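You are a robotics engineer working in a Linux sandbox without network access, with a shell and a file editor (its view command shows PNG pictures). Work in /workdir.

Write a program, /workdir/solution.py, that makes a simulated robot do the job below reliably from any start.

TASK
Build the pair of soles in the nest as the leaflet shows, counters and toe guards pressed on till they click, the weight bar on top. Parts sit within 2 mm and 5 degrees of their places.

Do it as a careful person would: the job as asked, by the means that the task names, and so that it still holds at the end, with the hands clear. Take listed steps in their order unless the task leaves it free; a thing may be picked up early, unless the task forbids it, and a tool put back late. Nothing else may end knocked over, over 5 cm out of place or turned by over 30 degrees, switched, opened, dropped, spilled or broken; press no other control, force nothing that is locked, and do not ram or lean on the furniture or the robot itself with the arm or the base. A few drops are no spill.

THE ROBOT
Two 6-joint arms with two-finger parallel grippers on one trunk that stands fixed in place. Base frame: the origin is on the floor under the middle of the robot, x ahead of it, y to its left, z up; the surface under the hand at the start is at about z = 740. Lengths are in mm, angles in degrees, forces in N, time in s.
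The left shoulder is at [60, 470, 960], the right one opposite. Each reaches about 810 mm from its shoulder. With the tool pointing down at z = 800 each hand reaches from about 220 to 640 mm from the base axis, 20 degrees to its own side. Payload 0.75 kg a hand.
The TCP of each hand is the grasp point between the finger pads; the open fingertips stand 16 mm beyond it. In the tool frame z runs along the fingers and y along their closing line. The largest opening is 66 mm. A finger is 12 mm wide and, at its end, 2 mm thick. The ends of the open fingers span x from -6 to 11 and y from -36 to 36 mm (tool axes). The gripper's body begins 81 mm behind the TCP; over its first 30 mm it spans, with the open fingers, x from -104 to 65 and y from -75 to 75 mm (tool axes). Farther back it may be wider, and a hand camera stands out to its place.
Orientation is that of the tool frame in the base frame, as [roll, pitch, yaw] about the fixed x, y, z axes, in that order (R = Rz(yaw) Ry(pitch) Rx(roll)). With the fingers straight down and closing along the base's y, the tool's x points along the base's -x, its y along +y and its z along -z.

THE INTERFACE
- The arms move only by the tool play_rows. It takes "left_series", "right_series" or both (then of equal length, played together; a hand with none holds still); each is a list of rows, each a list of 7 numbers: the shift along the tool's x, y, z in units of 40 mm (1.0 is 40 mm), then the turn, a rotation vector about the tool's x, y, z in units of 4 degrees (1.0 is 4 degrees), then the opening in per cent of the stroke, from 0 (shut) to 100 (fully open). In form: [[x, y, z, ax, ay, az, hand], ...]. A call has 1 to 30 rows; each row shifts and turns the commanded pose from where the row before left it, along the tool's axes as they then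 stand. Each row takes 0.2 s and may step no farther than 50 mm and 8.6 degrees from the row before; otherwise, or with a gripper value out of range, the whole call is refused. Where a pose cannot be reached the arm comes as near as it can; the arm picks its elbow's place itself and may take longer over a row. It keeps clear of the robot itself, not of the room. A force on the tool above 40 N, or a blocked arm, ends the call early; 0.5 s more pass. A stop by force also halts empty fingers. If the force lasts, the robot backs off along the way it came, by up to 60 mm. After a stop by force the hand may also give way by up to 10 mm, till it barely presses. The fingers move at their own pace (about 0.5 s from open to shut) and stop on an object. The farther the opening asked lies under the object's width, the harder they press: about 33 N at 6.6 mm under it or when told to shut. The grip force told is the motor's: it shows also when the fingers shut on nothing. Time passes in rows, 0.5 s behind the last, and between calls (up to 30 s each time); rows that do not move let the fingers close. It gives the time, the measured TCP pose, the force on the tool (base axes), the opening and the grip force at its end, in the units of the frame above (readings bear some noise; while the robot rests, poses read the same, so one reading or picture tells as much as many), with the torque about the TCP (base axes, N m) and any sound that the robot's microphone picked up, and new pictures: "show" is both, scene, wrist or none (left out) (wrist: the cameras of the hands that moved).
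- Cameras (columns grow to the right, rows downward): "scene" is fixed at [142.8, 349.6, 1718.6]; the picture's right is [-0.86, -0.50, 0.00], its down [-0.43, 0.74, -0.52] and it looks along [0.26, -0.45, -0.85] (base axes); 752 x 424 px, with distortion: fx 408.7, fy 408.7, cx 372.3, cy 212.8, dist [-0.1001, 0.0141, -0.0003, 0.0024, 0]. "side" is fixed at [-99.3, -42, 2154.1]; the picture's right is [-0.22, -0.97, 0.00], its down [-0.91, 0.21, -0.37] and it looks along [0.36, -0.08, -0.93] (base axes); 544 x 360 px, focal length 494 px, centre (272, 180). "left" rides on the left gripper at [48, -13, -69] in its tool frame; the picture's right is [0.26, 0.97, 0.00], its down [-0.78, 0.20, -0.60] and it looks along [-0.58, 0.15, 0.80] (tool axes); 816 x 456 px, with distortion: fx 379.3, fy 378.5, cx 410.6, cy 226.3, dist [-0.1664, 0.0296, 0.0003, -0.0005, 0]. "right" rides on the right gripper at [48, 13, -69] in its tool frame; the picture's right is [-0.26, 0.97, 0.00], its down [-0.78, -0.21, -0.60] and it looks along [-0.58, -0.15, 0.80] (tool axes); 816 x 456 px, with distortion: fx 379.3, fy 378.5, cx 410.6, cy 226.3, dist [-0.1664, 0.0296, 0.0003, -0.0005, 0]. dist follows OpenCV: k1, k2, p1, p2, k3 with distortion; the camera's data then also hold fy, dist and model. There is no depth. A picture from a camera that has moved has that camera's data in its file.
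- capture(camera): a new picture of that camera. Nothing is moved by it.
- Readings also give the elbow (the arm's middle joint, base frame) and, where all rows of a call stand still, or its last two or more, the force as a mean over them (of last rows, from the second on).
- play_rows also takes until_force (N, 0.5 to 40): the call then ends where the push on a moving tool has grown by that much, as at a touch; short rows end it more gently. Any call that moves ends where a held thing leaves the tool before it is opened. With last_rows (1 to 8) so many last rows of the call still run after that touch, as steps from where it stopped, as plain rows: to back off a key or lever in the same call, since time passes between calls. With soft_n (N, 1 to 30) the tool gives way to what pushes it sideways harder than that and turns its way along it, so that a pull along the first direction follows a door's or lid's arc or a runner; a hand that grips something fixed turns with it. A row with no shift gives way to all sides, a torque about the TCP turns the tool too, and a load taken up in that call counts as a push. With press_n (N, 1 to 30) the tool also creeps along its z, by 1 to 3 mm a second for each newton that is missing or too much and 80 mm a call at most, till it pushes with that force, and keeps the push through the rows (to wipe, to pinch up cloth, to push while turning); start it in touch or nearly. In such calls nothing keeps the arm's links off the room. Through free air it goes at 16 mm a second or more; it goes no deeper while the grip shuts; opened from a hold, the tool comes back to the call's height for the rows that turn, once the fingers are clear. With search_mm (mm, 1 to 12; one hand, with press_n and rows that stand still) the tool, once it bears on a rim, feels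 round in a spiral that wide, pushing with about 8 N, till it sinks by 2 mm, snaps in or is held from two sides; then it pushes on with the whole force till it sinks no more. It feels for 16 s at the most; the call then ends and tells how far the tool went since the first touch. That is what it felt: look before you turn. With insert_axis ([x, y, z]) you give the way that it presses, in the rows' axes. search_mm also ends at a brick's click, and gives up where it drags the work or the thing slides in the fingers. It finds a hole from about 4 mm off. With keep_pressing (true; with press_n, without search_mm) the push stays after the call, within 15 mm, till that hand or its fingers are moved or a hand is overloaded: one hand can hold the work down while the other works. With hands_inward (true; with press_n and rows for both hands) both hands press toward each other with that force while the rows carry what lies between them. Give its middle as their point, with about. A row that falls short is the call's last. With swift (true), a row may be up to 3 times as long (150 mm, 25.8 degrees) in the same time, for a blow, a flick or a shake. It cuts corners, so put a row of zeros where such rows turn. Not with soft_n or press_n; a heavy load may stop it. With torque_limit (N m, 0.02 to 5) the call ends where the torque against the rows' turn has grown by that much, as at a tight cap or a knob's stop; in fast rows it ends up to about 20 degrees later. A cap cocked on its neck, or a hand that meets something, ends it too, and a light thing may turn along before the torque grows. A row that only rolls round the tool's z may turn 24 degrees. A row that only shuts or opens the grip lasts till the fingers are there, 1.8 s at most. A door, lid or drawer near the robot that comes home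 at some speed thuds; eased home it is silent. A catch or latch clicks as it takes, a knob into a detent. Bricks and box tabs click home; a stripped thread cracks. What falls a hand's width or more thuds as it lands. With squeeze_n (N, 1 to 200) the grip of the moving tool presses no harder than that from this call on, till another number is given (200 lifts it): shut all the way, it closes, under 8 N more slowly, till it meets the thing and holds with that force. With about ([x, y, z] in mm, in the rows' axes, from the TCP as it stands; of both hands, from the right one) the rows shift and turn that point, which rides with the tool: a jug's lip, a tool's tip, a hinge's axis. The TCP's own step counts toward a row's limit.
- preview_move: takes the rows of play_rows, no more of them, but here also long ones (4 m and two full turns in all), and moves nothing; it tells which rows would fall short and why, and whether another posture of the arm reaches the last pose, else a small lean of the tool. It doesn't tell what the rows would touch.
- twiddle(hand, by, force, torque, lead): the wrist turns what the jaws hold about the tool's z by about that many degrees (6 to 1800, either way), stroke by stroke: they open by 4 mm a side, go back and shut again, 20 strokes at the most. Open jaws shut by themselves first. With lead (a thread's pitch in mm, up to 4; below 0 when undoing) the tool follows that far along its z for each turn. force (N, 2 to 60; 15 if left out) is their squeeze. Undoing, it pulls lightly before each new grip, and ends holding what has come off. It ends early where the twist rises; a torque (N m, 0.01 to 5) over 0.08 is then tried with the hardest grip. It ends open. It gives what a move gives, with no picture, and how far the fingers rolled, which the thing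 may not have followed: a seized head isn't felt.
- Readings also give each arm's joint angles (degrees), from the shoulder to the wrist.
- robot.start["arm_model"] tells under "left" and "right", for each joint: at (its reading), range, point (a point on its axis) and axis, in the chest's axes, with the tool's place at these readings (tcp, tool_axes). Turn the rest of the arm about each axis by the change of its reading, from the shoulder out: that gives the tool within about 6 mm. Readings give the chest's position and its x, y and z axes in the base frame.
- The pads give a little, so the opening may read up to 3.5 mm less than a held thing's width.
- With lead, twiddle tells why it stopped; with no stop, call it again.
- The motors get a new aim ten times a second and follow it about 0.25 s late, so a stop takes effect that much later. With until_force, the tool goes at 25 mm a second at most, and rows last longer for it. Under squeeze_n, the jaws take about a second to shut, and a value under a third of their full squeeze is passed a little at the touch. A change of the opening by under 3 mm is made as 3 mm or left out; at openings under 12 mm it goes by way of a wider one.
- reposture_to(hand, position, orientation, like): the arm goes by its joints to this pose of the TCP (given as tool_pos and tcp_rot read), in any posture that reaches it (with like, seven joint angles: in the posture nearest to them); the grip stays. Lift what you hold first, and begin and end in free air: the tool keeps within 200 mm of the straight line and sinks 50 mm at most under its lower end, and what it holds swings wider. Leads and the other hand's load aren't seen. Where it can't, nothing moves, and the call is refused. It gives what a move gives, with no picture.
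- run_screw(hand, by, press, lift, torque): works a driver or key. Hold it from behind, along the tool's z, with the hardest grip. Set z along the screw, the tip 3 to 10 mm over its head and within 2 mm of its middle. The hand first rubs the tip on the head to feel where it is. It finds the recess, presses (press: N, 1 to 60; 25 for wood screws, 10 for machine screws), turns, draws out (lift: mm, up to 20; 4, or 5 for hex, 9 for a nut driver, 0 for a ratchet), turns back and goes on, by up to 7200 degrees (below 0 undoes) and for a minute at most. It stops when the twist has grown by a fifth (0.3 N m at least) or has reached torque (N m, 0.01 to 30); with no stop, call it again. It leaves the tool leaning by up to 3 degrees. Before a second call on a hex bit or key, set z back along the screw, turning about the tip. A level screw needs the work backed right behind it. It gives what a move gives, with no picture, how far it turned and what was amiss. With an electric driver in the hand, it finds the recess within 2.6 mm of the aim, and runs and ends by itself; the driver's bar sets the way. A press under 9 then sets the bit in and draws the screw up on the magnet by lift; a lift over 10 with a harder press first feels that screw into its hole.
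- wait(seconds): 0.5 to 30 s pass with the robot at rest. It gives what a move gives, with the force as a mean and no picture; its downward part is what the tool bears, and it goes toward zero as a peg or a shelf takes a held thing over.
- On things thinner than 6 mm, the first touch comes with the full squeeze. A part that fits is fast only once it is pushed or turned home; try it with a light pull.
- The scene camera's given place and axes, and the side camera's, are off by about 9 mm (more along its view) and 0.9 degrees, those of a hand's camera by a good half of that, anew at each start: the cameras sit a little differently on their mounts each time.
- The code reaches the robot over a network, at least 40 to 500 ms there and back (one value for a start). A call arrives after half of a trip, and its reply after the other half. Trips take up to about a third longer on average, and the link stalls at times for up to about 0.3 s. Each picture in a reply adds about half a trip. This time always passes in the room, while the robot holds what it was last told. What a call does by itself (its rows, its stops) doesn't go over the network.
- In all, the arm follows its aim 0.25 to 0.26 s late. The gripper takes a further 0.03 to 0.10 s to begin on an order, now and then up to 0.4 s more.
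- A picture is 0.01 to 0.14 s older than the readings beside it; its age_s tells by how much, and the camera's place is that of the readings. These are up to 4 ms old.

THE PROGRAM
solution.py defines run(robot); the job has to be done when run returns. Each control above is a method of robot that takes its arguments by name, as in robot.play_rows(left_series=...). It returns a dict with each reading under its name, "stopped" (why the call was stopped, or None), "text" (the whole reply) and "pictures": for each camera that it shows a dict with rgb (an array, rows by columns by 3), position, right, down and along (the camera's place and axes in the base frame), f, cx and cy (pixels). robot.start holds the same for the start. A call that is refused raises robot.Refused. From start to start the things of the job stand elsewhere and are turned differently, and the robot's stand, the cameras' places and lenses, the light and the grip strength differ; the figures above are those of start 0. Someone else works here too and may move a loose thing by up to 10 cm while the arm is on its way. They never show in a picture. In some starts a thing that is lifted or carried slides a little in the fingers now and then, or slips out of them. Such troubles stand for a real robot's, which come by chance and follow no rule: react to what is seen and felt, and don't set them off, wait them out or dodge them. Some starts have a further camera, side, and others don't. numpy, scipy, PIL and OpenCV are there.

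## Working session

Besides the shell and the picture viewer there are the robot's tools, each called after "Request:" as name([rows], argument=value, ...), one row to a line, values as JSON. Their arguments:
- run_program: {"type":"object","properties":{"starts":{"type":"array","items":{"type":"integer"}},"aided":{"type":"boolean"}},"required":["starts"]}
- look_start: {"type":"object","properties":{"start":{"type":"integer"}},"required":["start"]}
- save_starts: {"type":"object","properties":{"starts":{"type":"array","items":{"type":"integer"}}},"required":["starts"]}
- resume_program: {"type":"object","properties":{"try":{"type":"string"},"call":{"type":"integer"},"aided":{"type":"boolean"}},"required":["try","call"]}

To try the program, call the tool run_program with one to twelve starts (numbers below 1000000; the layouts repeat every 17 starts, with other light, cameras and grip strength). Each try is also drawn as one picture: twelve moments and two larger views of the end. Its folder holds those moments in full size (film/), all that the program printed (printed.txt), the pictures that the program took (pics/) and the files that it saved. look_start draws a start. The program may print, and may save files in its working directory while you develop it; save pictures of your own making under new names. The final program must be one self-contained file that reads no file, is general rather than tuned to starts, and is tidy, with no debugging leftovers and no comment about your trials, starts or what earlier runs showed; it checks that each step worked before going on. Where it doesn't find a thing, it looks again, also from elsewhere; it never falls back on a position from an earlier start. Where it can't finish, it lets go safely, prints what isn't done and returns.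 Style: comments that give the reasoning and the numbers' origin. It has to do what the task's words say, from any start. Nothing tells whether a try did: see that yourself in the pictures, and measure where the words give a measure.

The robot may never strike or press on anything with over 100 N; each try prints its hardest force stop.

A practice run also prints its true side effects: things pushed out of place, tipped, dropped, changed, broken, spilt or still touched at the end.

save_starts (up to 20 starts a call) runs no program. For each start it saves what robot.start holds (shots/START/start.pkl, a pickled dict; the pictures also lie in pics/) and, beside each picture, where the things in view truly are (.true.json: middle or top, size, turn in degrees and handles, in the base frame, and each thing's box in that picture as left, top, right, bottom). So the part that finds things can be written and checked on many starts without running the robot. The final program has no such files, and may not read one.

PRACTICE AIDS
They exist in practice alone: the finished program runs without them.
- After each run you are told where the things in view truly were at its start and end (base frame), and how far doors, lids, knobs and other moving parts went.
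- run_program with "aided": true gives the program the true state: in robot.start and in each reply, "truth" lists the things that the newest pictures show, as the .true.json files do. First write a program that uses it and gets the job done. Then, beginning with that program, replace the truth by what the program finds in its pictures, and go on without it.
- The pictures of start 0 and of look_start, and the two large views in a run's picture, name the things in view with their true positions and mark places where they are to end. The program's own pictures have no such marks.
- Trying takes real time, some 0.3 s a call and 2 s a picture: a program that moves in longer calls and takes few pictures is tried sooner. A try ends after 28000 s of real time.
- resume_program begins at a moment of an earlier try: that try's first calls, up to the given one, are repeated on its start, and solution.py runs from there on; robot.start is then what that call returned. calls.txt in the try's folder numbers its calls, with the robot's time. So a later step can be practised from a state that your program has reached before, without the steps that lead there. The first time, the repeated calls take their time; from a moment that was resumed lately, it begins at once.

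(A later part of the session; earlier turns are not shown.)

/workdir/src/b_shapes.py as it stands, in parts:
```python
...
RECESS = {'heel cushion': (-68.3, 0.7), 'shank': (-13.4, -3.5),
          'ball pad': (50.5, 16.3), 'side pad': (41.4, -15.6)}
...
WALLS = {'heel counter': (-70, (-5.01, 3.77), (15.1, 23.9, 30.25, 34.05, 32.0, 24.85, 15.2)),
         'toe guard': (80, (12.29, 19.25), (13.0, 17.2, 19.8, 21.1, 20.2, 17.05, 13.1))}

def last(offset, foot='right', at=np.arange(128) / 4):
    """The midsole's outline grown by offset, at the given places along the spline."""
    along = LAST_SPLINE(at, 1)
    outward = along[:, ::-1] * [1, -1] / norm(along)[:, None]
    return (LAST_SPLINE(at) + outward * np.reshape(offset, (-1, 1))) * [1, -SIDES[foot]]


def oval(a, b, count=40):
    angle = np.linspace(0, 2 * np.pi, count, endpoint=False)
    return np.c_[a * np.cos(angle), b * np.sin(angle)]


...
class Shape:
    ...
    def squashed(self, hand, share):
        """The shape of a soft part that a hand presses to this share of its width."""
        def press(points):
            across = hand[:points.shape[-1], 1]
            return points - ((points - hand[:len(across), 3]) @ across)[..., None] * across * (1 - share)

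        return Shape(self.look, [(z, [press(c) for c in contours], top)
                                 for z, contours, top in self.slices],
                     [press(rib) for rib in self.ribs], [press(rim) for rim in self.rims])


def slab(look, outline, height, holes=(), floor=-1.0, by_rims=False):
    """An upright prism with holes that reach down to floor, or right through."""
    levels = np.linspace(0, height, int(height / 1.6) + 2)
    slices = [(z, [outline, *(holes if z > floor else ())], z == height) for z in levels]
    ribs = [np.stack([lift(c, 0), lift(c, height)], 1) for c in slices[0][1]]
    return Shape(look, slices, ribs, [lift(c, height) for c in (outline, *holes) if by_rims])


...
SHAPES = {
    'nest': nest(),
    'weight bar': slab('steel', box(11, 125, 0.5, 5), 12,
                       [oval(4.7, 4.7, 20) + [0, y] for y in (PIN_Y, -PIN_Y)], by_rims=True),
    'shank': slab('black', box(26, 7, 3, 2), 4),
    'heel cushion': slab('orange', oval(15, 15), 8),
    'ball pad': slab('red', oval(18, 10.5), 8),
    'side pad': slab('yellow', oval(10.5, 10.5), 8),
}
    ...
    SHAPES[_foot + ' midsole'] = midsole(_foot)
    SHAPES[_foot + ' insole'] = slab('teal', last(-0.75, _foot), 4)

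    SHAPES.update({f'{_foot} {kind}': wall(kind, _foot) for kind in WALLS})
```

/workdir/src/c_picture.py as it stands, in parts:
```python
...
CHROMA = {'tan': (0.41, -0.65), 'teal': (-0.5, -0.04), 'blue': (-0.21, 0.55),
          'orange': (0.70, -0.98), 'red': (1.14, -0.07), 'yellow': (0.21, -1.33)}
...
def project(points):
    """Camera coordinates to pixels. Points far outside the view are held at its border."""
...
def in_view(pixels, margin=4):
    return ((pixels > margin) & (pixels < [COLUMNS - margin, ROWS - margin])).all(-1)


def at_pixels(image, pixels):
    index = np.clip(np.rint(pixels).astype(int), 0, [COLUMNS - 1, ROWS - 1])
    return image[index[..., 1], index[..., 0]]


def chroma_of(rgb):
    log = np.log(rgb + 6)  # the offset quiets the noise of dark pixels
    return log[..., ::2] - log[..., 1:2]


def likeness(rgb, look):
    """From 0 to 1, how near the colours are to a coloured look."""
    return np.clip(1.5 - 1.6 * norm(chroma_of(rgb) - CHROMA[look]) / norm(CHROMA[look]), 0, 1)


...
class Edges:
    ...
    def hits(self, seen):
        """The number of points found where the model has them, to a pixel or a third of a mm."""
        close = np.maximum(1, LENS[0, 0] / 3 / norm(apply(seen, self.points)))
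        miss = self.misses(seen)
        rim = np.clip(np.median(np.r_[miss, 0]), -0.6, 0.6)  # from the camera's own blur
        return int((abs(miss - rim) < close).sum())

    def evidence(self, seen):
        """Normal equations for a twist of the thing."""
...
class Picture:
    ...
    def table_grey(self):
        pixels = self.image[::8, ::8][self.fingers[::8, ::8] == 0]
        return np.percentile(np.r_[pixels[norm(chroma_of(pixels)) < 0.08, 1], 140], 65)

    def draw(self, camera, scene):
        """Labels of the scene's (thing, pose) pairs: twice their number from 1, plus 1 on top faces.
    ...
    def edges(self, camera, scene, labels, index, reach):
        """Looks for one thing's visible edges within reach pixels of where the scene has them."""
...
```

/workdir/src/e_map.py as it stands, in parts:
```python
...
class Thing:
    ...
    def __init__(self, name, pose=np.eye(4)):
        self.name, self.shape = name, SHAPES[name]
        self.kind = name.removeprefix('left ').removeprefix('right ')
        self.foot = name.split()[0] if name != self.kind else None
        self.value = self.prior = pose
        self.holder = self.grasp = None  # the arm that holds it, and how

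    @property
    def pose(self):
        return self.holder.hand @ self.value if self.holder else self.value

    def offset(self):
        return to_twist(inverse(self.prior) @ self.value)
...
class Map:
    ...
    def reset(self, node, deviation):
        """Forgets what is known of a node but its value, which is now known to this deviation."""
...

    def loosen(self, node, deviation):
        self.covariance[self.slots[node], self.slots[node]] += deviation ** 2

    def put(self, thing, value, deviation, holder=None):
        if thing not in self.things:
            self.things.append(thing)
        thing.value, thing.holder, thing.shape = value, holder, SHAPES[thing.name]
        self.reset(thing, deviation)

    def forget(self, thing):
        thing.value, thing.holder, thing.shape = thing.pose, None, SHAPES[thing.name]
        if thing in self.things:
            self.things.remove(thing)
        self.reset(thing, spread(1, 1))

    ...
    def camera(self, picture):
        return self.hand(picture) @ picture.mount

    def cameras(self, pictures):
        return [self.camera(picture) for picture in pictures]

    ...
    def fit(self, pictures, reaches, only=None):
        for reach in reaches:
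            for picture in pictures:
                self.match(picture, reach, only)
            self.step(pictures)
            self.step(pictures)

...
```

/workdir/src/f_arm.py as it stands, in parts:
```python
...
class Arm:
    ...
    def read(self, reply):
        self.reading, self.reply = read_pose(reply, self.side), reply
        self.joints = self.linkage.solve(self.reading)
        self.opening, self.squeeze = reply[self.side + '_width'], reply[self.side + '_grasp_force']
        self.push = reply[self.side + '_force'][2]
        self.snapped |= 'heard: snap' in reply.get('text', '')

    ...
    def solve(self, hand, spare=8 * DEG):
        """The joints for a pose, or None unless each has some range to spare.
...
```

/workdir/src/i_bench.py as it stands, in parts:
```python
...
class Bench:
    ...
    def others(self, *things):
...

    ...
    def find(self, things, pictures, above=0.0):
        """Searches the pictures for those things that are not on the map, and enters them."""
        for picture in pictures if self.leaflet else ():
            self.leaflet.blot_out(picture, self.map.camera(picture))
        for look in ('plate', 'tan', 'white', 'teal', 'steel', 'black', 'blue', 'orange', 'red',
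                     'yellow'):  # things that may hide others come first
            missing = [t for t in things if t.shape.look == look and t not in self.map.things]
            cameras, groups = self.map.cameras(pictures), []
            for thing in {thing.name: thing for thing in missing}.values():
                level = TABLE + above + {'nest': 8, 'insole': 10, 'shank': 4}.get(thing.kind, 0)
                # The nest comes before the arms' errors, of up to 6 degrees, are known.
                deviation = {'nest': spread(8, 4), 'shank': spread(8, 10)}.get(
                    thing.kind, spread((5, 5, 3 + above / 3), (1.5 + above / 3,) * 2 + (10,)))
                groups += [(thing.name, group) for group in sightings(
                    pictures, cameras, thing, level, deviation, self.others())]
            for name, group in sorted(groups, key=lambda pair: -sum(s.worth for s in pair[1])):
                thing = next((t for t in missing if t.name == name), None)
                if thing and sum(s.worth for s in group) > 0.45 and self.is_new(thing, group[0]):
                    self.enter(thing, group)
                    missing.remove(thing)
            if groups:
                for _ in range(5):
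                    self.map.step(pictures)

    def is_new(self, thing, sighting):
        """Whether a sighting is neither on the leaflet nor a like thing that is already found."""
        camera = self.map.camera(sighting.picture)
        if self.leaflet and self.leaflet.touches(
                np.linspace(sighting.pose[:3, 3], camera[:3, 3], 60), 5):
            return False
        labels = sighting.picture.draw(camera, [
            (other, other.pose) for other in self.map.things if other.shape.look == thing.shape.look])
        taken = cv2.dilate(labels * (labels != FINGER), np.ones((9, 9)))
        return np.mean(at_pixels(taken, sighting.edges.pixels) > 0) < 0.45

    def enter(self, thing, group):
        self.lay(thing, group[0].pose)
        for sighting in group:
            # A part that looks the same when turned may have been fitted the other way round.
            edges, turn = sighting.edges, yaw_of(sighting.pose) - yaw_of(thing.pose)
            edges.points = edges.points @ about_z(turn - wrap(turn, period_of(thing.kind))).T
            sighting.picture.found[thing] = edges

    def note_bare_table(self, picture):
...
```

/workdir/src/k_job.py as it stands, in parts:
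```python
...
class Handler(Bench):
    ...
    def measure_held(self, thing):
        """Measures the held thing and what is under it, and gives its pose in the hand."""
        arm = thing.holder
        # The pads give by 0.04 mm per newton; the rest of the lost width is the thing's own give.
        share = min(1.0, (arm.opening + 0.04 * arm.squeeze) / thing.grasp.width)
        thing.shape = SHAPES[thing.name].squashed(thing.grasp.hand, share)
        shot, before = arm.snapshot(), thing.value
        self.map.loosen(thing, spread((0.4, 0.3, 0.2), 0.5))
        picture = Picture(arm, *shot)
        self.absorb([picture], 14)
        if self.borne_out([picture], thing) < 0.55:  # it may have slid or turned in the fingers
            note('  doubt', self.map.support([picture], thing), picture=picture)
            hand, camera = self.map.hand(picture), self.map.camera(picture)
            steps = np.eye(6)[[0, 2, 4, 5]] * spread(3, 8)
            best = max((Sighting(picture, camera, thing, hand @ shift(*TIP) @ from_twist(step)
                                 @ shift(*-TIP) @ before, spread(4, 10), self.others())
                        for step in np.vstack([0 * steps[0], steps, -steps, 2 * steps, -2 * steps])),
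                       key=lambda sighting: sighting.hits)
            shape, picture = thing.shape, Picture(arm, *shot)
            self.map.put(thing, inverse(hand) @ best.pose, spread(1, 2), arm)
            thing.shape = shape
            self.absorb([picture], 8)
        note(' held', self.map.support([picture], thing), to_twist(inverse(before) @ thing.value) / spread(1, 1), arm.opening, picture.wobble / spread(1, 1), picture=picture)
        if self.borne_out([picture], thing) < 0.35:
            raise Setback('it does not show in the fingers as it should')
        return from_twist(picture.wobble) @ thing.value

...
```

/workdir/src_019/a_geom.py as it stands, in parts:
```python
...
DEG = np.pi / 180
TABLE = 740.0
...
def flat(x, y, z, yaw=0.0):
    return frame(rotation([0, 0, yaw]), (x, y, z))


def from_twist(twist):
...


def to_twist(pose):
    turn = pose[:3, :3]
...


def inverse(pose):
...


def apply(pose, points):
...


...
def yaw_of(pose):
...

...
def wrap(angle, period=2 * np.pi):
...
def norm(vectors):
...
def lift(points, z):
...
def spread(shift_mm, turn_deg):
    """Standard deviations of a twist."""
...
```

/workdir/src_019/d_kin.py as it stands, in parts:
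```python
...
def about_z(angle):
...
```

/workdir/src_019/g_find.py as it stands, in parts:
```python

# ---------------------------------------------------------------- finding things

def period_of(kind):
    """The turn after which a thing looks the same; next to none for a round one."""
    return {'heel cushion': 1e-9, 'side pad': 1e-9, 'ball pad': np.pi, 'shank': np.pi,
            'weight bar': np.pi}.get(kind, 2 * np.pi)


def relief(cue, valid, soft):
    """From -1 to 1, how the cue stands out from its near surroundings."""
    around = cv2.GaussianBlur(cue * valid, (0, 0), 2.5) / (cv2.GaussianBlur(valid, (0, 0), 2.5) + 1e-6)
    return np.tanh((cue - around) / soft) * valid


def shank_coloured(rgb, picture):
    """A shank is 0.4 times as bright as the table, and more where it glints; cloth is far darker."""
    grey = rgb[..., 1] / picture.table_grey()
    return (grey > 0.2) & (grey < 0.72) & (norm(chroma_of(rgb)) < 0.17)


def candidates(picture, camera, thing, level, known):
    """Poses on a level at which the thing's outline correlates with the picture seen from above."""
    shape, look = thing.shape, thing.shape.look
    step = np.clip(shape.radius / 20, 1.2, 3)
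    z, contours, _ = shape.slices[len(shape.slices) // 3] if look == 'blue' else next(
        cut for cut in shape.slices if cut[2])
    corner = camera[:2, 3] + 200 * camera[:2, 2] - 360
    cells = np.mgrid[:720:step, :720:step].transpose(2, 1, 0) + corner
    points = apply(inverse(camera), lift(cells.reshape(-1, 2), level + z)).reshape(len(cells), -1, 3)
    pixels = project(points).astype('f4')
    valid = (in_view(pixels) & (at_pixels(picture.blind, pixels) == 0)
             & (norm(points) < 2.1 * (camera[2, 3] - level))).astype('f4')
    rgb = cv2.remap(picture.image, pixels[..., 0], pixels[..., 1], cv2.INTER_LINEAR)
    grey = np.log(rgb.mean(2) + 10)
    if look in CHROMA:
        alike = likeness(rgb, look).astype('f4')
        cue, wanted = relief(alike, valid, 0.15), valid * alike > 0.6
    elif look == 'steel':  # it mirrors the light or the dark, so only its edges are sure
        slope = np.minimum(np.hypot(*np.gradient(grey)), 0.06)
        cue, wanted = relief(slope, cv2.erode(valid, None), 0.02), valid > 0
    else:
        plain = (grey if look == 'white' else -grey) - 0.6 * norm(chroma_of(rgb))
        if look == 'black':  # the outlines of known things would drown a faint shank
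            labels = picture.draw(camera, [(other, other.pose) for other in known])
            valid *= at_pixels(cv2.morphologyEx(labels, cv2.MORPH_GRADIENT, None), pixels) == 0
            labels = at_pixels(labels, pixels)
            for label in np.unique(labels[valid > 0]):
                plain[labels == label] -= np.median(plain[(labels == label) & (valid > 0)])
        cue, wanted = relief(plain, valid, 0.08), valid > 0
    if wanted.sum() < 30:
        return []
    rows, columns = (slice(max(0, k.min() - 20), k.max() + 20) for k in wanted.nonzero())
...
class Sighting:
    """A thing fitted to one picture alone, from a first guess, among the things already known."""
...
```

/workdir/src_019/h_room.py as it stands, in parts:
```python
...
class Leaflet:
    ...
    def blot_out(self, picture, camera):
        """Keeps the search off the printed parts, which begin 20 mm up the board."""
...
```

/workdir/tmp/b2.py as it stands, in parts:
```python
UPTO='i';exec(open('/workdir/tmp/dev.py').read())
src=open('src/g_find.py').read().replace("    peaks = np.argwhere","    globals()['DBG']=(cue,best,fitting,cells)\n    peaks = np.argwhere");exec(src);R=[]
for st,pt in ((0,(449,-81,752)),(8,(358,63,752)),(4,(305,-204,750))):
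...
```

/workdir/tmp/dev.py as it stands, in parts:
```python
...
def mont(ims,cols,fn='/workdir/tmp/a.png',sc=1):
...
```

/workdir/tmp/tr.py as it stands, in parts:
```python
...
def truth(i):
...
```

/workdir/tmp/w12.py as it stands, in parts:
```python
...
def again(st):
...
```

View /workdir/tmp/a.png

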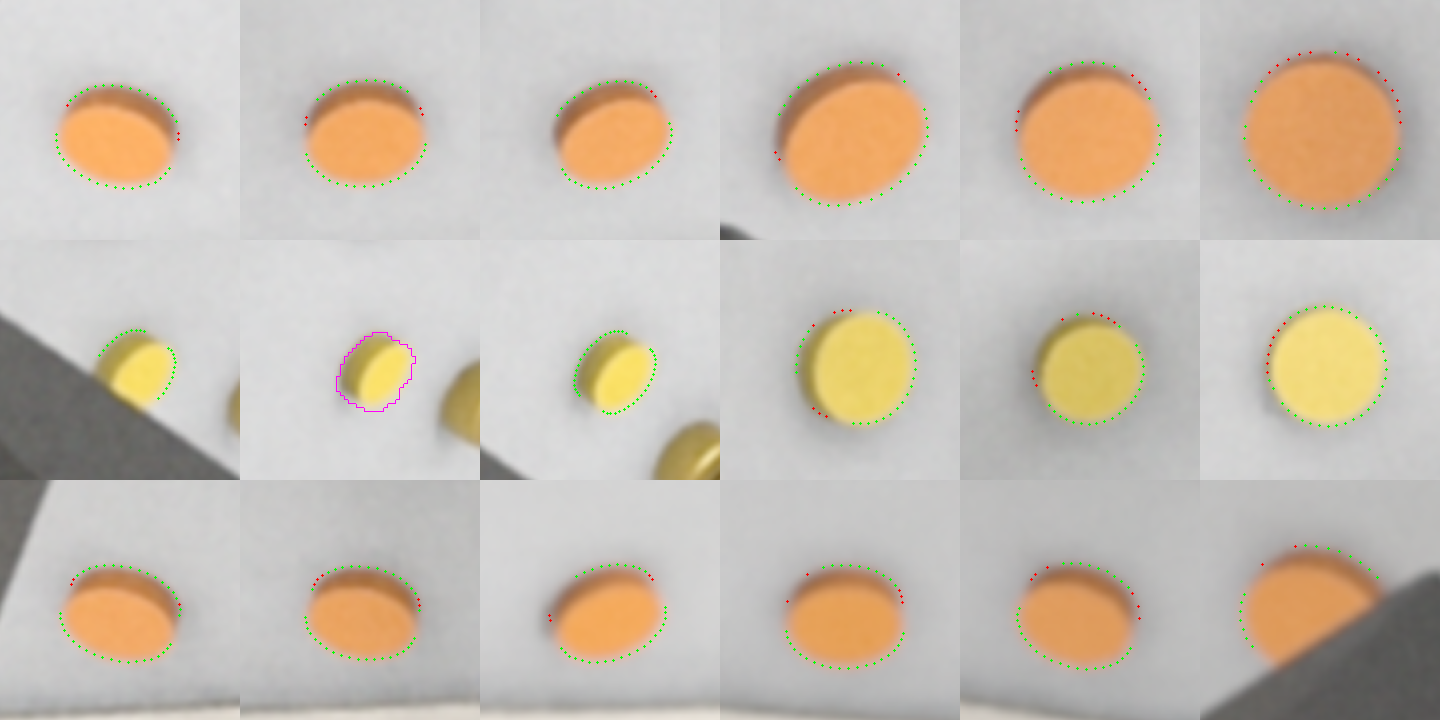

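```bash
cd /workdir; sleep 420; cat tmp/o1.txt tmp/o2.txt
```

```text
4 err [-2.73  1.9   0.03] [1.41 0.5  0.27] ['heel cushion [ 545. -141.  740.] 48/475', 'side pad [ 560. -254.  740.] 55/444'] 156s
6 err [ 6.13  3.67 -0.05] [3.33 1.18 0.28] ['heel cushion [ 506. -180.  740.] 202/455', 'side pad [ 505. -433.  740.] 163/280'] 158s
7 err [ 2.99 -2.11  0.07] [0.42 0.34 0.27] [] 165s
8 err [-3.8  -1.22  0.06] [0.99 0.61 0.29] [] 160s
0 err [ 0.74 -0.16  0.11] [0.39 0.37 0.37] ['shank [ 487. -103.  780.] 155/519', 'MISSING ball pad'] 118s
1 err [0.07 1.14 0.03] [3.31 1.27 0.22] [] 88s
2 err [-3.74  1.08  0.04] [0.3  0.45 0.31] [] 94s
3 err [-1.3  -1.15 -0.02] [0.85 0.55 0.24] [] 87s
5 err [ 2.8  -0.96 -0.01] [0.32 0.44 0.26] [] 144s
13 err [-1.04  0.28  0.  ] [0.27 0.34 0.24] ['heel cushion [ 592. -257.  740.] 276/379', 'side pad [518. 183. 740.] 137/481'] 217s
14 err [-3.77 -1.59  0.08] [0.93 0.5  0.36] ['shank [ 429. -200.  769.] 291/854', 'heel cushion [558. 233. 740.] 216/345', 'side pad [ 451. -524.  740.] 106/248'] 142s
15 err [-1.14  2.35  0.02] [0.89 0.55 0.26] ['heel cushion [ 591. -362.  740.] 121/217'] 153s
```

```bash
cd /workdir; cat > tmp/w13.py <<'E'
exec(open('/workdir/tmp/w12.py').read().split("\nif __name__=='__main__':\n  B")[0])
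ims=[]
for st,name,k in ((14,'shank',1),(0,'shank',0),(0,'shank',1),(0,'ball pad',0),(0,'ball pad',1)):
  B,P=again(st);c3=np.array([t['centre'] for t in truth(st) if t['name']==name][k]);print(st,name,c3,[t.pose[:3,3] for t in B.parts if t.name==name and t in B.map.things])
  if min(norm(t.pose[:2,3]-c3[:2]) for t in B.parts if t.name==name and t in B.map.things)<12: continue
  v=[]
  for p in P:
    q=apply(inverse(B.map.camera(p)),c3);c=project(q).astype(int)
    if in_view(c,10) and not at_pixels(p.fingers,c) and q[2]>0: v.append((norm(q),len(v),p,np.clip(c,50,[766,406])))
  for d,_,p,c in sorted(v)[:5]: ims.append(_ov(B.map,p,3,'%d %d'%(st,d),crop=(c[1]-50,c[1]+50,c[0]-50,c[0]+50)))
  while len(ims)%5: ims.append(np.zeros((300,300,3)))
mont(ims,5)
E
python tmp/w13.py
```

```text
14 shank [ 350. -302.  754.] [array([432.63, 183.96, 739.76]), array([ 428.99, -200.37,  769.1 ])]
0 shank [449. -81. 754.] [array([449.9 , -80.92, 751.8 ]), array([ 487.15, -103.22,  780.24])]
0 shank [ 465. -517.  750.] [array([449.9 , -80.92, 751.8 ]), array([ 487.15, -103.22,  780.24])]
0 ball pad [313. 287. 744.] [array([313.72, 286.02, 740.13])]
0 ball pad [ 467. -517.  744.] [array([313.72, 286.02, 740.13])]
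```

View /workdir/tmp/a.png

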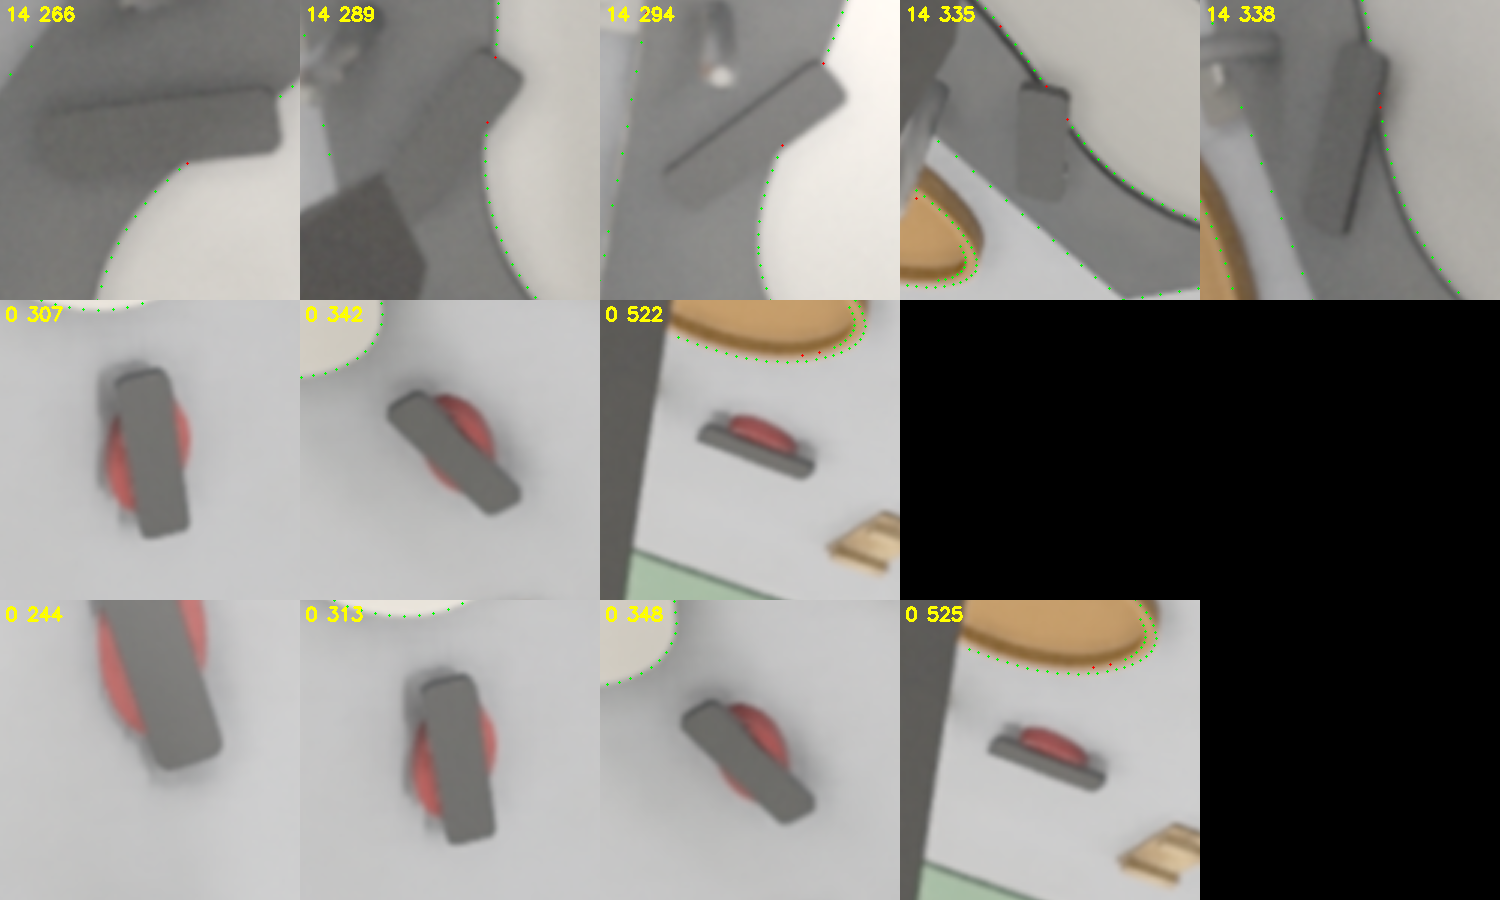

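```bash
cd /workdir; cat tmp/o2.txt | tail -2; cat > tmp/w14.py <<'E'
exec(open('/workdir/tmp/w12.py').read().split("\nif __name__=='__main__':\n  B")[0])
for st,k in ((14,1),(0,1)):
  B,P=again(st);T=[t for t in truth(st) if t['name']=='shank'][k];print(T)
  sh=[t for t in B.parts if t.kind=='shank'];B.map.forget(sh[1]);t=sh[1]
  B.map.fit(P,(3,))
  E=np.mean([apply(p.pose,(0,0,4))-min([x['centre'] for x in truth(st) if x['name']==p.name],key=lambda c:norm(c-p.pose[:3,3])) for p in B.map.things if p.kind in('side pad','heel cushion')],0)
  g=flat(*(T['centre']+E-[0,0,2]),(T['turn']+90)*DEG if 'turn' in T else (T['yaw']+90)*DEG)
  for p in P:
    cam=B.map.camera(p);q=apply(inverse(cam),g[:3,3]);c=project(q).astype(int)
    if in_view(c,10) and not at_pixels(p.fingers,c) and q[2]>0:
        s=Sighting(p,cam,t,g,spread(8,10),B.others());cs=candidates(p,cam,t,TABLE+4,B.others());near=[(i,c) for i,c in enumerate(cs) if norm(c[:2,3]-g[:2,3])<20]
        print('%.0f'%norm(q),s.hits,s.edges.expected,len(t.shape.edge),'worth %.2f'%s.worth,to_twist(inverse(g)@s.pose)/spread(1,1),len(cs),[(i,round(Sighting(p,cam,t,c,spread(8,10),B.others()).worth,2)) for i,c in near])
E
python tmp/w14.py
```

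```text
15 err [-1.14  2.35  0.02] [0.89 0.55 0.26] ['heel cushion [ 591. -362.  740.] 121/217'] 153s
9 err [-0.88 -1.3  -0.03] [0.34 0.33 0.31] ['heel cushion [470. 449. 740.] 114/262', 'side pad [424. 178. 740.] 130/473'] 138s
{'name': 'shank', 'centre': [350.0, -302.0, 754.0], 'size': [14.0, 52.0, 4.0], 'yaw': 50.0, 'tilt': 0, 'foot_top_z': [752.0, 756.0], 'box': [254, 215, 260, 227]}
294 48 49 70 worth 0.92 [ 0.99  0.54  1.48 -0.78 -2.46  0.49] 20 [(7, np.float64(0.0))]
381 27 34 70 worth 0.17 [ 1.56 -0.54 -1.9  -9.93 -3.73 -2.36] 20 []
428 29 35 70 worth 0.23 [  1.74  -1.72  -0.39 -14.26  -0.47  -1.79] 20 []
341 29 34 70 worth 0.23 [  2.15  -1.98   0.72 -11.07  -3.79  -3.86] 20 []
267 33 46 70 worth 0.26 [ 1.77  0.96  4.24  2.45 -1.06 -0.38] 20 []
291 22 41 70 worth 0.08 [ 1.76  0.66  3.66  3.54  3.33 -1.36] 20 []
349 10 10 70 worth 0.00 [  3.65   1.58  -4.64 -11.92  -8.83 -10.22] 13 [(7, np.float64(0.0)), (9, np.float64(0.0)), (12, np.float64(0.0))]
335 25 35 70 worth 0.13 [ -1.38  -0.55  -2.28 -10.59   1.93  -0.02] 20 [(11, np.float64(0.0)), (16, np.float64(0.0))]
{'name': 'shank', 'centre': [465.0, -517.0, 750.0], 'size': [14.0, 52.0, 4.0], 'yaw': 91.0, 'tilt': 0, 'foot_top_z': [748.0, 752.0]}
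524 23 23 70 worth 0.09 [-0.49 -0.22 -0.11  0.01  0.11 -0.02] 20 []
344 58 70 70 worth 0.47 [-0.04 -1.2   1.23  0.82 -1.13 -0.46] 20 [(0, np.float64(0.47))]
309 49 70 70 worth 0.24 [-0.76 -0.26  0.33  1.18 -0.58  0.36] 16 [(0, np.float64(0.22))]
```

```bash
cd /workdir; cp -r src src_022; python - <<'E'
import re
def sub(f,a,b,n=1):
    s=open('src/'+f).read();assert s.count(a)>=1,(f,a);assert n!=1 or s.count(a)==1,(f,a,s.count(a));open('src/'+f,'w').write(s.replace(a,b))
# shapes
sub('b_shapes.py',"""    'heel cushion': slab('orange', oval(15, 15), 8),
    'ball pad': slab('red', oval(18, 10.5), 8),
    'side pad': slab('yellow', oval(10.5, 10.5), 8),""","""    'heel cushion': slab('orange', oval(15, 15), 8, by_rims=True),
    'ball pad': slab('red', oval(18, 10.5), 8, by_rims=True),
    'side pad': slab('yellow', oval(10.5, 10.5), 8, by_rims=True),""")
sub('b_shapes.py',"slab('teal', last(-0.75, _foot), 4)\n\n","slab('teal', last(-0.35, _foot), 4, by_rims=True)\n")
sub('b_shapes.py','''        """The shape of a soft part that a hand presses to this share of its width."""
''','''        """The shape of a soft part that a hand presses to this share of its width.

        The fingers hide much of a small part's rim, so that one is known by its silhouette.
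        """
''')
sub('b_shapes.py',"[press(rib) for rib in self.ribs], [press(rim) for rim in self.rims])","[press(rib) for rib in self.ribs],\n                     [press(rim) for rim in self.rims if self.radius > 30])")
sub('b_shapes.py',"""def last(offset""",'''def period_of(kind):
    """The turn after which a thing looks the same; next to none for a round one."""
    return {'heel cushion': 1e-9, 'side pad': 1e-9, 'ball pad': np.pi, 'shank': np.pi,
            'weight bar': np.pi}.get(kind, 2 * np.pi)


def last(offset''')
# map
sub('e_map.py',"""        self.holder = self.grasp = None  # the arm that holds it, and how
""","""        self.holder = self.grasp = None  # the arm that holds it, and how

    @property
    def freedom(self):
        \"\"\"Scales the deviations of its pose: a round thing's yaw can't be seen, and is held still.\"\"\"
        return np.r_[np.ones(5), 1 if period_of(self.kind) > 1 else 0.01]
""")
sub('e_map.py',"""    def loosen(self, node, deviation):
        self.covariance[self.slots[node], self.slots[node]] += deviation ** 2""","""    def loosen(self, thing, deviation):
        self.covariance[self.slots[thing], self.slots[thing]] += (deviation * thing.freedom) ** 2""")
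sub('e_map.py',"        self.reset(thing, deviation)\n\n    def forget","        self.reset(thing, deviation * thing.freedom)\n\n    def forget")
open('src/g_find.py','w').write('''
# ---------------------------------------------------------------- finding things

def relief(cue, valid, soft, blur=2.5):
    """From -1 to 1, how the cue stands out from its near surroundings."""
    around = cv2.GaussianBlur(cue * valid, (0, 0), blur) / (cv2.GaussianBlur(valid, (0, 0), blur) + 1e-6)
    return np.tanh((cue - around) / soft) * valid


def shank_coloured(rgb, picture):
    """A shank is 0.4 times as bright as the table, and more where it glints; cloth is far darker."""
    grey = rgb[..., 1] / picture.table_grey()
    return (grey > 0.2) & (grey < 0.72) & (norm(chroma_of(rgb)) < 0.17)


def from_above(image, picture, camera, cells, level):
    """An image's values at these cells of a level, and where the picture shows them well."""
    points = apply(inverse(camera), lift(cells.reshape(-1, 2), level)).reshape(len(cells), -1, 3)
    pixels = project(points).astype('f4')
    valid = (in_view(pixels) & (at_pixels(picture.blind, pixels) == 0)
             & (norm(points) < 2.1 * (camera[2, 3] - level)))
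    return cv2.remap(image, pixels[..., 0], pixels[..., 1], cv2.INTER_LINEAR), valid.astype('f4')


def outline_peaks(cue, cells, thing, contours, level, count, fitting=None):
    """(score, pose) where a thing's outline correlates best with a cue seen from above."""
    step = cells[0, 1, 0] - cells[0, 0, 0]
    half = int(thing.shape.radius / step) + 7
    best, best_yaw = np.zeros_like(cue), np.zeros_like(cue)
    for yaw in np.arange(0, period_of(thing.kind), 2 * step / thing.shape.radius):
        mask = np.zeros((8 * half + 4,) * 2, 'u1')
        polygons = [np.rint((c @ about_z(-yaw)[:2, :2] / step + half) * 4 + 1.5).astype('i4')
                    for c in contours]
        if thing.shape.look == 'steel':
            cv2.polylines(mask, polygons, True, 255, 7)
        else:
            cv2.fillPoly(mask, polygons, 255)
        mask = cv2.resize(mask, None, fx=0.25, fy=0.25, interpolation=cv2.INTER_AREA).astype('f4')
        template = mask - cv2.GaussianBlur(mask, (0, 0), 2.5)
        score = cv2.filter2D(cue, -1, template / abs(template).sum(), borderType=cv2.BORDER_CONSTANT)
        if fitting is not None:
            score *= cv2.filter2D(fitting, -1, mask / mask.sum()) > 0.6
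        best_yaw[score > best] = yaw
        best = np.maximum(best, score)
    peaks = np.argwhere((best == cv2.dilate(best, np.ones((7, 7)))) & (best > 0.1))
    return [(best[peak], flat(*cells[peak], level, best_yaw[peak]))
            for peak in sorted(map(tuple, peaks), key=lambda peak: -best[peak])[:count]]


def candidates(picture, camera, thing, level):
    """Poses on a level at which one picture may show the thing."""
    shape, look = thing.shape, thing.shape.look
    step = np.clip(shape.radius / 20, 1.2, 3)
    z, contours, _ = shape.slices[len(shape.slices) // 3] if look == 'blue' else next(
        cut for cut in shape.slices if cut[2])
    cells = np.mgrid[:720:step, :720:step].transpose(2, 1, 0) + camera[:2, 3] + 200 * camera[:2, 2] - 360
    rgb, valid = from_above(picture.image, picture, camera, cells, level + z)
    grey, wanted = np.log(rgb.mean(2) + 10), valid > 0
    if look in CHROMA:
        alike = likeness(rgb, look).astype('f4')
        cue, wanted = relief(alike, valid, 0.15), valid * alike > 0.6
    elif look == 'steel':  # it mirrors the light or the dark, so only its edges are sure
        cue = relief(np.minimum(np.hypot(*np.gradient(grey)), 0.06), cv2.erode(valid, None), 0.02)
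    else:
        cue = relief((grey if look == 'white' else -grey) - 0.6 * norm(chroma_of(rgb)), valid, 0.08)
    if wanted.sum() < 30:
        return []
    near = tuple(slice(max(0, k.min() - 20), k.max() + 20) for k in wanted.nonzero())
    return [pose for score, pose in outline_peaks(cue[near], cells[near], thing, contours, level, 5)
            if score > 0.15]


def shank_candidates(views, thing, levels, known):
    """Poses at which the pictures, laid over each other on one of the levels, may show a shank.

    On the nest's plate only its sides stand out, and too faintly for any one picture.
    """
    cells = np.mgrid[-760:760:1.4, 180:780:1.4][::-1].transpose(1, 2, 0)  # the arms' reach
    sums = np.zeros((len(levels), *cells.shape[:2], 3), 'f4')
    for picture, camera in views:
        # Known things are levelled out, since their outlines would drown a faint shank.
        labels = picture.draw(camera, [(other, other.pose) for other in known])
        valid = (cv2.morphologyEx(labels, cv2.MORPH_GRADIENT, np.ones((5, 5))) == 0).astype('f4')
        dark = -np.log(picture.image.mean(2) + 10) - 0.6 * norm(chroma_of(picture.image))
        for label in np.unique(labels):
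            dark[labels == label] -= np.median(dark[labels == label])
        layers = np.dstack([relief(dark, valid, 0.08, 4), valid,
                            valid * shank_coloured(picture.image, picture)])
        near = tuple(slice(k.min(), k.max()) for k in (norm(cells - camera[:2, 3]) < 450).nonzero())
        for total, level in zip(sums, levels):
            values, shown = from_above(layers, picture, camera, cells[near], level)
            weight = (250 / norm(cells[near] - camera[:2, 3]).clip(250)) ** 2
            total[near] += values * (shown * weight)[..., None]
    peaks, poses = [], []
    for (cue, weight, fitting), level in zip(np.moveaxis(sums, 3, 1), levels):
        peaks += outline_peaks(cue / (weight + 0.3), cells, thing, thing.shape.slices[0][1], level, 20,
                               (fitting + 0.01) / (weight + 0.01))
    for _, pose in sorted(peaks, key=lambda peak: -peak[0]):
        if all(norm((pose - other)[:2, 3]) > 7 for other in poses):
            poses.append(pose)
    return poses[:20]


class Sighting:
    """A thing fitted from a first guess to (picture, camera) pairs, among the things already known."""

    def __init__(self, views, thing, guess, deviation, known):
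        self.pose, self.edges, self.hits, self.worth = guess, {}, 0, 0.0
        near = [(other, other.pose) for other in known if other is not thing and norm(
            other.pose[:2, 3] - guess[:2, 3]) < other.shape.radius + thing.shape.radius + 20]
        prior, size = np.diag((deviation * thing.freedom) ** -2), len(thing.shape.edge)
        for share in (1, 0.8, 0.6, 0.4, 0, 0):
            scene = [(thing, self.pose)] + near
            labels = [picture.draw(camera, scene) for picture, camera in views]
            for (picture, camera), drawn in zip(views, labels):
                reach = share * min(16, thing.shape.radius * 160 / norm((camera - guess)[:3, 3]))
                self.edges[picture] = picture.edges(camera, scene, drawn, 0, max(3, round(reach)))
            if sum(len(edges.points) for edges in self.edges.values()) < 0.2 * size * len(views):
                return
            for _ in range(2):
                weight, pull = map(sum, zip(*(self.edges[picture].evidence(inverse(camera) @ self.pose)
                                              for picture, camera in views)))
                pull = pull + prior @ to_twist(inverse(guess) @ self.pose)
                self.pose = self.pose @ from_twist(-np.linalg.solve(weight + prior, pull))
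        self.hits = sum(self.edges[picture].hits(inverse(camera) @ self.pose) for picture, camera in views)
        expected = sum(edges.expected for edges in self.edges.values())
        self.worth = len(views) * (self.hits / max(expected, 0.6 * size * len(views))) ** 4
        if thing.kind in RECESS:
            self.worth *= np.median([self.face_fits(thing, picture, drawn == 3)
                                     for (picture, _), drawn in zip(views, labels)])

    @staticmethod
    def face_fits(thing, picture, top):
        """Nuts and prints can have a small part's outline, but not its even face."""
        face = picture.image[cv2.erode(top.astype('u1'), None) > 0]
        if not len(face) or (thing.kind == 'shank' and not shank_coloured(np.median(face, 0), picture)):
            return 0.0
        dark, bright = np.percentile(face.max(1), [15, 85])
        return np.clip((0.3 - np.log((bright + 10) / (dark + 10))) / 0.12, 0, 1)


def views_of(point, views, count=6):
    """The nearest of the views that show a point."""
    shown = []
    for picture, camera in views:
        seen = apply(inverse(camera), point)
        if in_view(project(seen), 20) and not at_pixels(picture.blind, project(seen)) and norm(seen) < 450:
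            shown.append((norm(seen), (picture, camera)))
    return [view for _, view in sorted(shown, key=lambda pair: pair[0])[:count]]


def sightings(views, thing, above, known):
    """Groups of sightings that agree on a place, each with its best one first."""
    if thing.kind == 'shank':  # it may lie on or against anything
        guesses = shank_candidates(views, thing, TABLE + above + np.array([1, 6, 11.5]), known)
        found = [Sighting(shown, thing, guess, spread((3, 3, 4), 10), known)
                 for guess in guesses if (shown := views_of(guess[:3, 3], views))]
    else:
        level = TABLE + above + {'nest': 8, 'insole': 10}.get(thing.kind, 0)
        # The nest comes before the arms' errors, of up to 6 degrees, are known.
        deviation = spread(8, 4) if thing.kind == 'nest' else spread(
            (5, 5, 3 + above / 3), (1.5 + above / 3,) * 2 + (10,))
        found = [Sighting([view], thing, guess, deviation, known)
                 for view in views for guess in candidates(*view, thing, level)]
    groups, period = [], period_of(thing.kind)
    for sighting in sorted(found, key=lambda s: -s.worth):
        if sighting.worth < 0.04:
            break
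        group = next((g for g in groups if norm(g[0].pose[:2, 3] - sighting.pose[:2, 3])
                      < 12 + thing.shape.radius / 5), None)
        if group is None:
            groups.append([sighting])
        elif (abs(wrap(yaw_of(group[0].pose) - yaw_of(sighting.pose), period)) < 0.3
              and not any(other.edges.keys() & sighting.edges.keys() for other in group)):
            group.append(sighting)
    return groups
''')
sub('i_bench.py',"""            cameras, groups = self.map.cameras(pictures), []
            for thing in {thing.name: thing for thing in missing}.values():
                level = TABLE + above + {'nest': 8, 'insole': 10, 'shank': 4}.get(thing.kind, 0)
                # The nest comes before the arms' errors, of up to 6 degrees, are known.
                deviation = {'nest': spread(8, 4), 'shank': spread(8, 10)}.get(
                    thing.kind, spread((5, 5, 3 + above / 3), (1.5 + above / 3,) * 2 + (10,)))
                groups += [(thing.name, group) for group in sightings(
                    pictures, cameras, thing, level, deviation, self.others())]
""","""            views = list(zip(pictures, self.map.cameras(pictures)))
            groups = [(name, group) for name, thing in {t.name: t for t in missing}.items()
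                      for group in sightings(views, thing, above, self.others())]
""")
sub('i_bench.py',"""        camera = self.map.camera(sighting.picture)
""","""        picture, edges = next(iter(sighting.edges.items()))
        camera = self.map.camera(picture)
""")
sub('i_bench.py',"labels = sighting.picture.draw(camera, [","labels = picture.draw(camera, [")
sub('i_bench.py',"sighting.edges.pixels) > 0)","edges.pixels) > 0)")
sub('i_bench.py',"""            edges, turn = sighting.edges, yaw_of(sighting.pose) - yaw_of(thing.pose)
            edges.points = edges.points @ about_z(turn - wrap(turn, period_of(thing.kind))).T
            sighting.picture.found[thing] = edges
""","""            turn = yaw_of(sighting.pose) - yaw_of(thing.pose)
            for picture, edges in sighting.edges.items():
                edges.points = edges.points @ about_z(turn - wrap(turn, period_of(thing.kind))).T
                picture.found[thing] = edges
""")
sub('k_job.py',"Sighting(picture, camera, thing, hand","Sighting([(picture, camera)], thing, hand")
E
cat > tmp/w15.py <<'E'
exec(open('/workdir/tmp/w12.py').read().split("\nif __name__=='__main__':\n  B")[0])
for st in map(int,sys.argv[1:]):
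  B,P=again(st);T=[np.array(t['centre']) for t in truth(st) if t['name']=='shank']
  sh=[t for t in B.parts if t.kind=='shank']
  for t in B.parts:
    t.shape=SHAPES[t.name]
    if t.kind in RECESS or t.kind in WALLS: B.map.forget(t)
  B.map.fit(P,(3,));[B.leaflet.blot_out(p,B.map.camera(p)) for p in P];V=list(zip(P,B.map.cameras(P)));t0=time.time()
  gs=shank_candidates(V,sh[0],TABLE+np.array([1,6,11.5]),B.others());t1=time.time();out=[]
  for k,g in enumerate(gs):
    v=views_of(g[:3,3],V)
    if not v: continue
    s=Sighting(v,sh[0],g,spread((3,3,4),10),B.others());d=min(norm(s.pose[:2,3]-c[:2]) for c in T)
    if s.worth>.1 or d<12: out.append('%s#%d %s %dv %d/%d w%.2f'%('TRUE' if d<12 else 'false',k,s.pose[:3,3].round(),len(v),s.hits,sum(e.expected for e in s.edges.values()),s.worth))
  print(st,'%.0f %.0fs'%(t1-t0,time.time()-t1),len(gs),'; '.join(out),flush=True)
E
(python tmp/w15.py 14 0 1 2 3 4 5 6 > tmp/o1.txt 2>&1 &); python tmp/w15.py 15 7 8 9 10 11 12 13 16 > tmp/o2.txt 2>&1; cat tmp/o1.txt tmp/o2.txt
```

```text
14 16 1s 20 TRUE#0 [433. 178. 740.] 6v 372/372 w6.00; false#1 [380. 340. 741.] 3v 96/204 w0.15; false#5 [441. 717. 755.] 1v 51/70 w0.28; false#9 [272. 346. 740.] 5v 134/333 w0.13; false#16 [282. 343. 740.] 5v 141/349 w0.13; false#17 [440. 731. 751.] 1v 55/70 w0.38; false#18 [252. 352. 740.] 4v 107/268 w0.10
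0 8 0s 20 TRUE#0 [ 466. -523.  748.] 2v 105/140 w0.63; false#1 [434. 341. 741.] 3v 104/210 w0.18; false#2 [406. 319. 741.] 2v 87/136 w0.17; false#3 [437. 361. 745.] 4v 116/244 w0.10; false#5 [ 626. -339.  753.] 3v 109/201 w0.26; false#6 [ 626. -331.  753.] 3v 95/192 w0.18; false#7 [ 626. -358.  754.] 2v 79/140 w0.10; false#9 [386. 329. 737.] 3v 111/166 w0.60; false#14 [376. 331. 737.] 3v 93/153 w0.41; false#17 [311. 495. 740.] 3v 85/197 w0.10
1 7 1s 20 TRUE#0 [678. 176. 740.] 1v 70/70 w1.00; TRUE#1 [ 508. -485.  742.] 5v 282/309 w3.47; false#2 [ 581. -203.  753.] 5v 179/333 w0.42; false#4 [ 581. -229.  752.] 5v 187/350 w0.41; false#7 [281. 443. 736.] 3v 110/183 w0.39; false#11 [308. 438. 736.] 3v 87/172 w0.20; false#12 [301. 439. 736.] 3v 91/175 w0.22; false#16 [667. 176. 750.] 1v 70/70 w0.88; false#18 [ 579. -205.  754.] 3v 121/210 w0.33
2 9 1s 20 TRUE#0 [ 587. -237.  740.] 5v 322/322 w5.00; TRUE#1 [314. 368. 740.] 3v 205/205 w3.00; false#3 [ 642. -218.  753.] 3v 127/210 w0.40; false#4 [ 643. -197.  752.] 3v 113/192 w0.36; false#7 [317. 454. 740.] 3v 87/198 w0.11; false#11 [328. 451. 740.] 3v 80/187 w0.10
3 11 0s 20 TRUE#0 [436. 158. 740.] 6v 397/397 w6.00; false#1 [ 593. -193.  756.] 3v 127/210 w0.40; false#4 [ 598. -220.  752.] 5v 150/297 w0.27; false#6 [ 595. -208.  753.] 3v 121/210 w0.33; false#12 [298. 449. 738.] 3v 83/194 w0.10; false#14 [311. 446. 740.] 3v 87/202 w0.10
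4 11 1s 20 TRUE#0 [554. 460. 740.] 4v 265/265 w4.00; false#1 [596. -89. 753.] 6v 221/399 w0.56; false#2 [ 597. -114.  752.] 5v 191/349 w0.45; false#9 [310. 716. 740.] 3v 76/157 w0.16
5 11 1s 20 TRUE#0 [ 548. -495.  740.] 5v 350/350 w5.00; TRUE#1 [562. 406. 740.] 6v 381/393 w5.30; false#2 [386. 450. 740.] 5v 140/310 w0.21; false#3 [364. 436. 740.] 5v 149/295 w0.33; false#4 [ 593. -240.  750.] 6v 239/391 w0.66; false#8 [271. 457. 741.] 4v 113/280 w0.11; false#12 [292. 452. 740.] 4v 109/268 w0.11; false#13 [342. 516. 744.] 5v 121/311 w0.11
6 14 1s 20 TRUE#0 [514. 524. 740.] 5v 349/350 w4.94; TRUE#1 [419. -45. 750.] 6v 296/329 w3.93; TRUE#2 [411. -51. 749.] 6v 208/351 w0.00; false#3 [361. 723. 742.] 2v 53/106 w0.12; false#6 [605. -91. 752.] 6v 199/386 w0.42; false#9 [334. 645. 738.] 4v 103/239 w0.14; false#10 [ 606. -116.  751.] 4v 153/280 w0.36
15 17 1s 20 false#0 [385. 452. 740.] 3v 81/181 w0.12; false#1 [364. 436. 740.] 3v 104/196 w0.24; false#2 [ 597. -179.  752.] 4v 122/228 w0.33; false#3 [ 597. -203.  751.] 6v 193/385 w0.24; TRUE#5 [443.  77. 748.] 6v 398/414 w5.12; false#7 [360. 436. 744.] 3v 89/193 w0.14; false#8 [389. 469. 739.] 4v 109/261 w0.12; false#9 [387. 456. 738.] 4v 94/234 w0.10; false#13 [296. 452. 740.] 4v 110/275 w0.10; false#14 [306. 450. 740.] 4v 106/264 w0.10; false#15 [317. 447. 740.] 4v 101/252 w0.10; false#18 [302. 450. 741.] 4v 107/269 w0.10
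7 10 1s 20 TRUE#0 [490. 335. 740.] 6v 420/420 w6.00; TRUE#1 [ 295. -279.  744.] 6v 390/407 w5.06; false#2 [434. 496. 739.] 5v 168/322 w0.37; false#3 [412. 481. 739.] 4v 133/269 w0.24; false#4 [412. 671. 742.] 2v 71/140 w0.13; false#5 [318. 503. 741.] 5v 137/339 w0.13; false#7 [437. 511. 739.] 5v 137/320 w0.17; false#8 [433. 657. 740.] 3v 84/179 w0.15; false#9 [ 649. -168.  753.] 6v 248/414 w0.77; false#10 [438. 515. 739.] 5v 138/320 w0.17; false#11 [300. 508. 740.] 5v 138/350 w0.12
8 12 1s 20 TRUE#0 [ 430. -491.  740.] 5v 342/350 w4.56; false#1 [360. 475. 740.] 4v 136/280 w0.11; false#2 [362. 666. 741.] 2v 70/140 w0.12; false#3 [ 593. -152.  753.] 6v 190/365 w0.44; false#4 [ 594. -177.  752.] 5v 208/341 w0.69; false#9 [383. 651. 739.] 3v 92/203 w0.13; false#15 [348. 478. 741.] 5v 120/315 w0.11
9 12 1s 20 TRUE#0 [603. 209. 739.] 5v 310/310 w5.00; TRUE#1 [ 425. -364.  740.] 6v 385/404 w4.95; false#2 [384. 398. 740.] 3v 102/210 w0.17; false#3 [362. 384. 739.] 4v 122/256 w0.21; false#4 [384. 561. 738.] 5v 155/319 w0.20; false#5 [270. 405. 740.] 4v 113/280 w0.11; false#9 [ 597. -267.  751.] 6v 227/375 w0.46; false#10 [292. 400. 740.] 5v 138/349 w0.12; false#15 [333. 496. 741.] 5v 130/328 w0.12; TRUE#16 [603. 209. 740.] 5v 310/310 w5.00; false#18 [ 597. -246.  750.] 6v 215/378 w0.12
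10 10 1s 20 TRUE#0 [ 466. -459.  740.] 5v 347/350 w4.83; TRUE#1 [621. 100. 740.] 4v 280/280 w4.00; false#2 [ 592. -242.  754.] 4v 160/260 w0.57; false#3 [ 594. -266.  752.] 4v 166/280 w0.49; false#4 [381. 400. 739.] 3v 102/210 w0.17; TRUE#6 [620. 100. 740.] 4v 280/280 w4.00; false#11 [276. 401. 736.] 5v 205/346 w0.62; false#13 [251. 410. 736.] 4v 133/280 w0.20; false#18 [326. 390. 736.] 4v 162/272 w0.25; false#19 [301. 395. 736.] 5v 187/323 w0.56
11 10 1s 20 TRUE#0 [ 443. -206.  739.] 6v 416/416 w6.00; TRUE#1 [639. 278. 739.] 4v 252/255 w3.82; false#2 [ 594. -156.  753.] 5v 189/350 w0.43; false#3 [365. 480. 740.] 4v 136/280 w0.22; false#4 [386. 494. 740.] 4v 123/253 w0.22; false#5 [ 595. -181.  752.] 6v 204/379 w0.40; false#9 [387. 655. 740.] 3v 102/210 w0.17; false#18 [332. 487. 741.] 5v 126/327 w0.11
12 13 1s 20 TRUE#0 [614. 310. 740.] 5v 316/316 w5.00; TRUE#1 [ 349. -110.  740.] 6v 392/408 w5.11; false#2 [645. -43. 754.] 6v 242/420 w0.66; false#3 [645. -68. 753.] 6v 240/402 w0.76; false#4 [412. 584. 740.] 5v 167/328 w0.34; false#5 [434. 599. 741.] 5v 153/309 w0.30; false#6 [322. 605. 739.] 4v 116/280 w0.12; false#8 [302. 612. 738.] 4v 118/280 w0.13; false#10 [401. 587. 740.] 5v 140/341 w0.14; false#11 [388. 589. 735.] 5v 150/326 w0.22; false#13 [437. 617. 745.] 4v 121/277 w0.12; false#14 [437. 615. 741.] 4v 111/275 w0.11; false#17 [356. 597. 741.] 4v 107/260 w0.11
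13 6 0s 20 TRUE#0 [522. 279. 740.] 6v 412/412 w6.00; TRUE#1 [ 578. -318.  740.] 4v 253/253 w4.00; false#2 [596. -93. 753.] 6v 223/389 w0.65; false#3 [ 597. -119.  752.] 5v 190/350 w0.43; false#15 [333. 642. 737.] 2v 85/111 w0.34
16 6 1s 20 TRUE#0 [ 649. -258.  740.] 5v 307/335 w3.53; TRUE#1 [459. 180. 740.] 6v 389/389 w6.00; TRUE#2 [ 649. -258.  740.] 5v 305/335 w3.44; false#4 [634. -66. 754.] 6v 241/417 w0.67; false#5 [636. -91. 753.] 6v 236/420 w0.60; false#6 [312. 598. 742.] 3v 94/202 w0.14; false#7 [331. 592. 742.] 3v 84/182 w0.14; false#8 [293. 604. 741.] 4v 119/269 w0.15; false#11 [432. 609. 740.] 3v 91/210 w0.11; false#12 [337. 591. 743.] 4v 105/221 w0.20; false#14 [355. 588. 741.] 3v 88/184 w0.16; false#17 [321. 740. 749.] 2v 62/128 w0.11; false#19 [378. 654. 742.] 3v 98/199 w0.18
```

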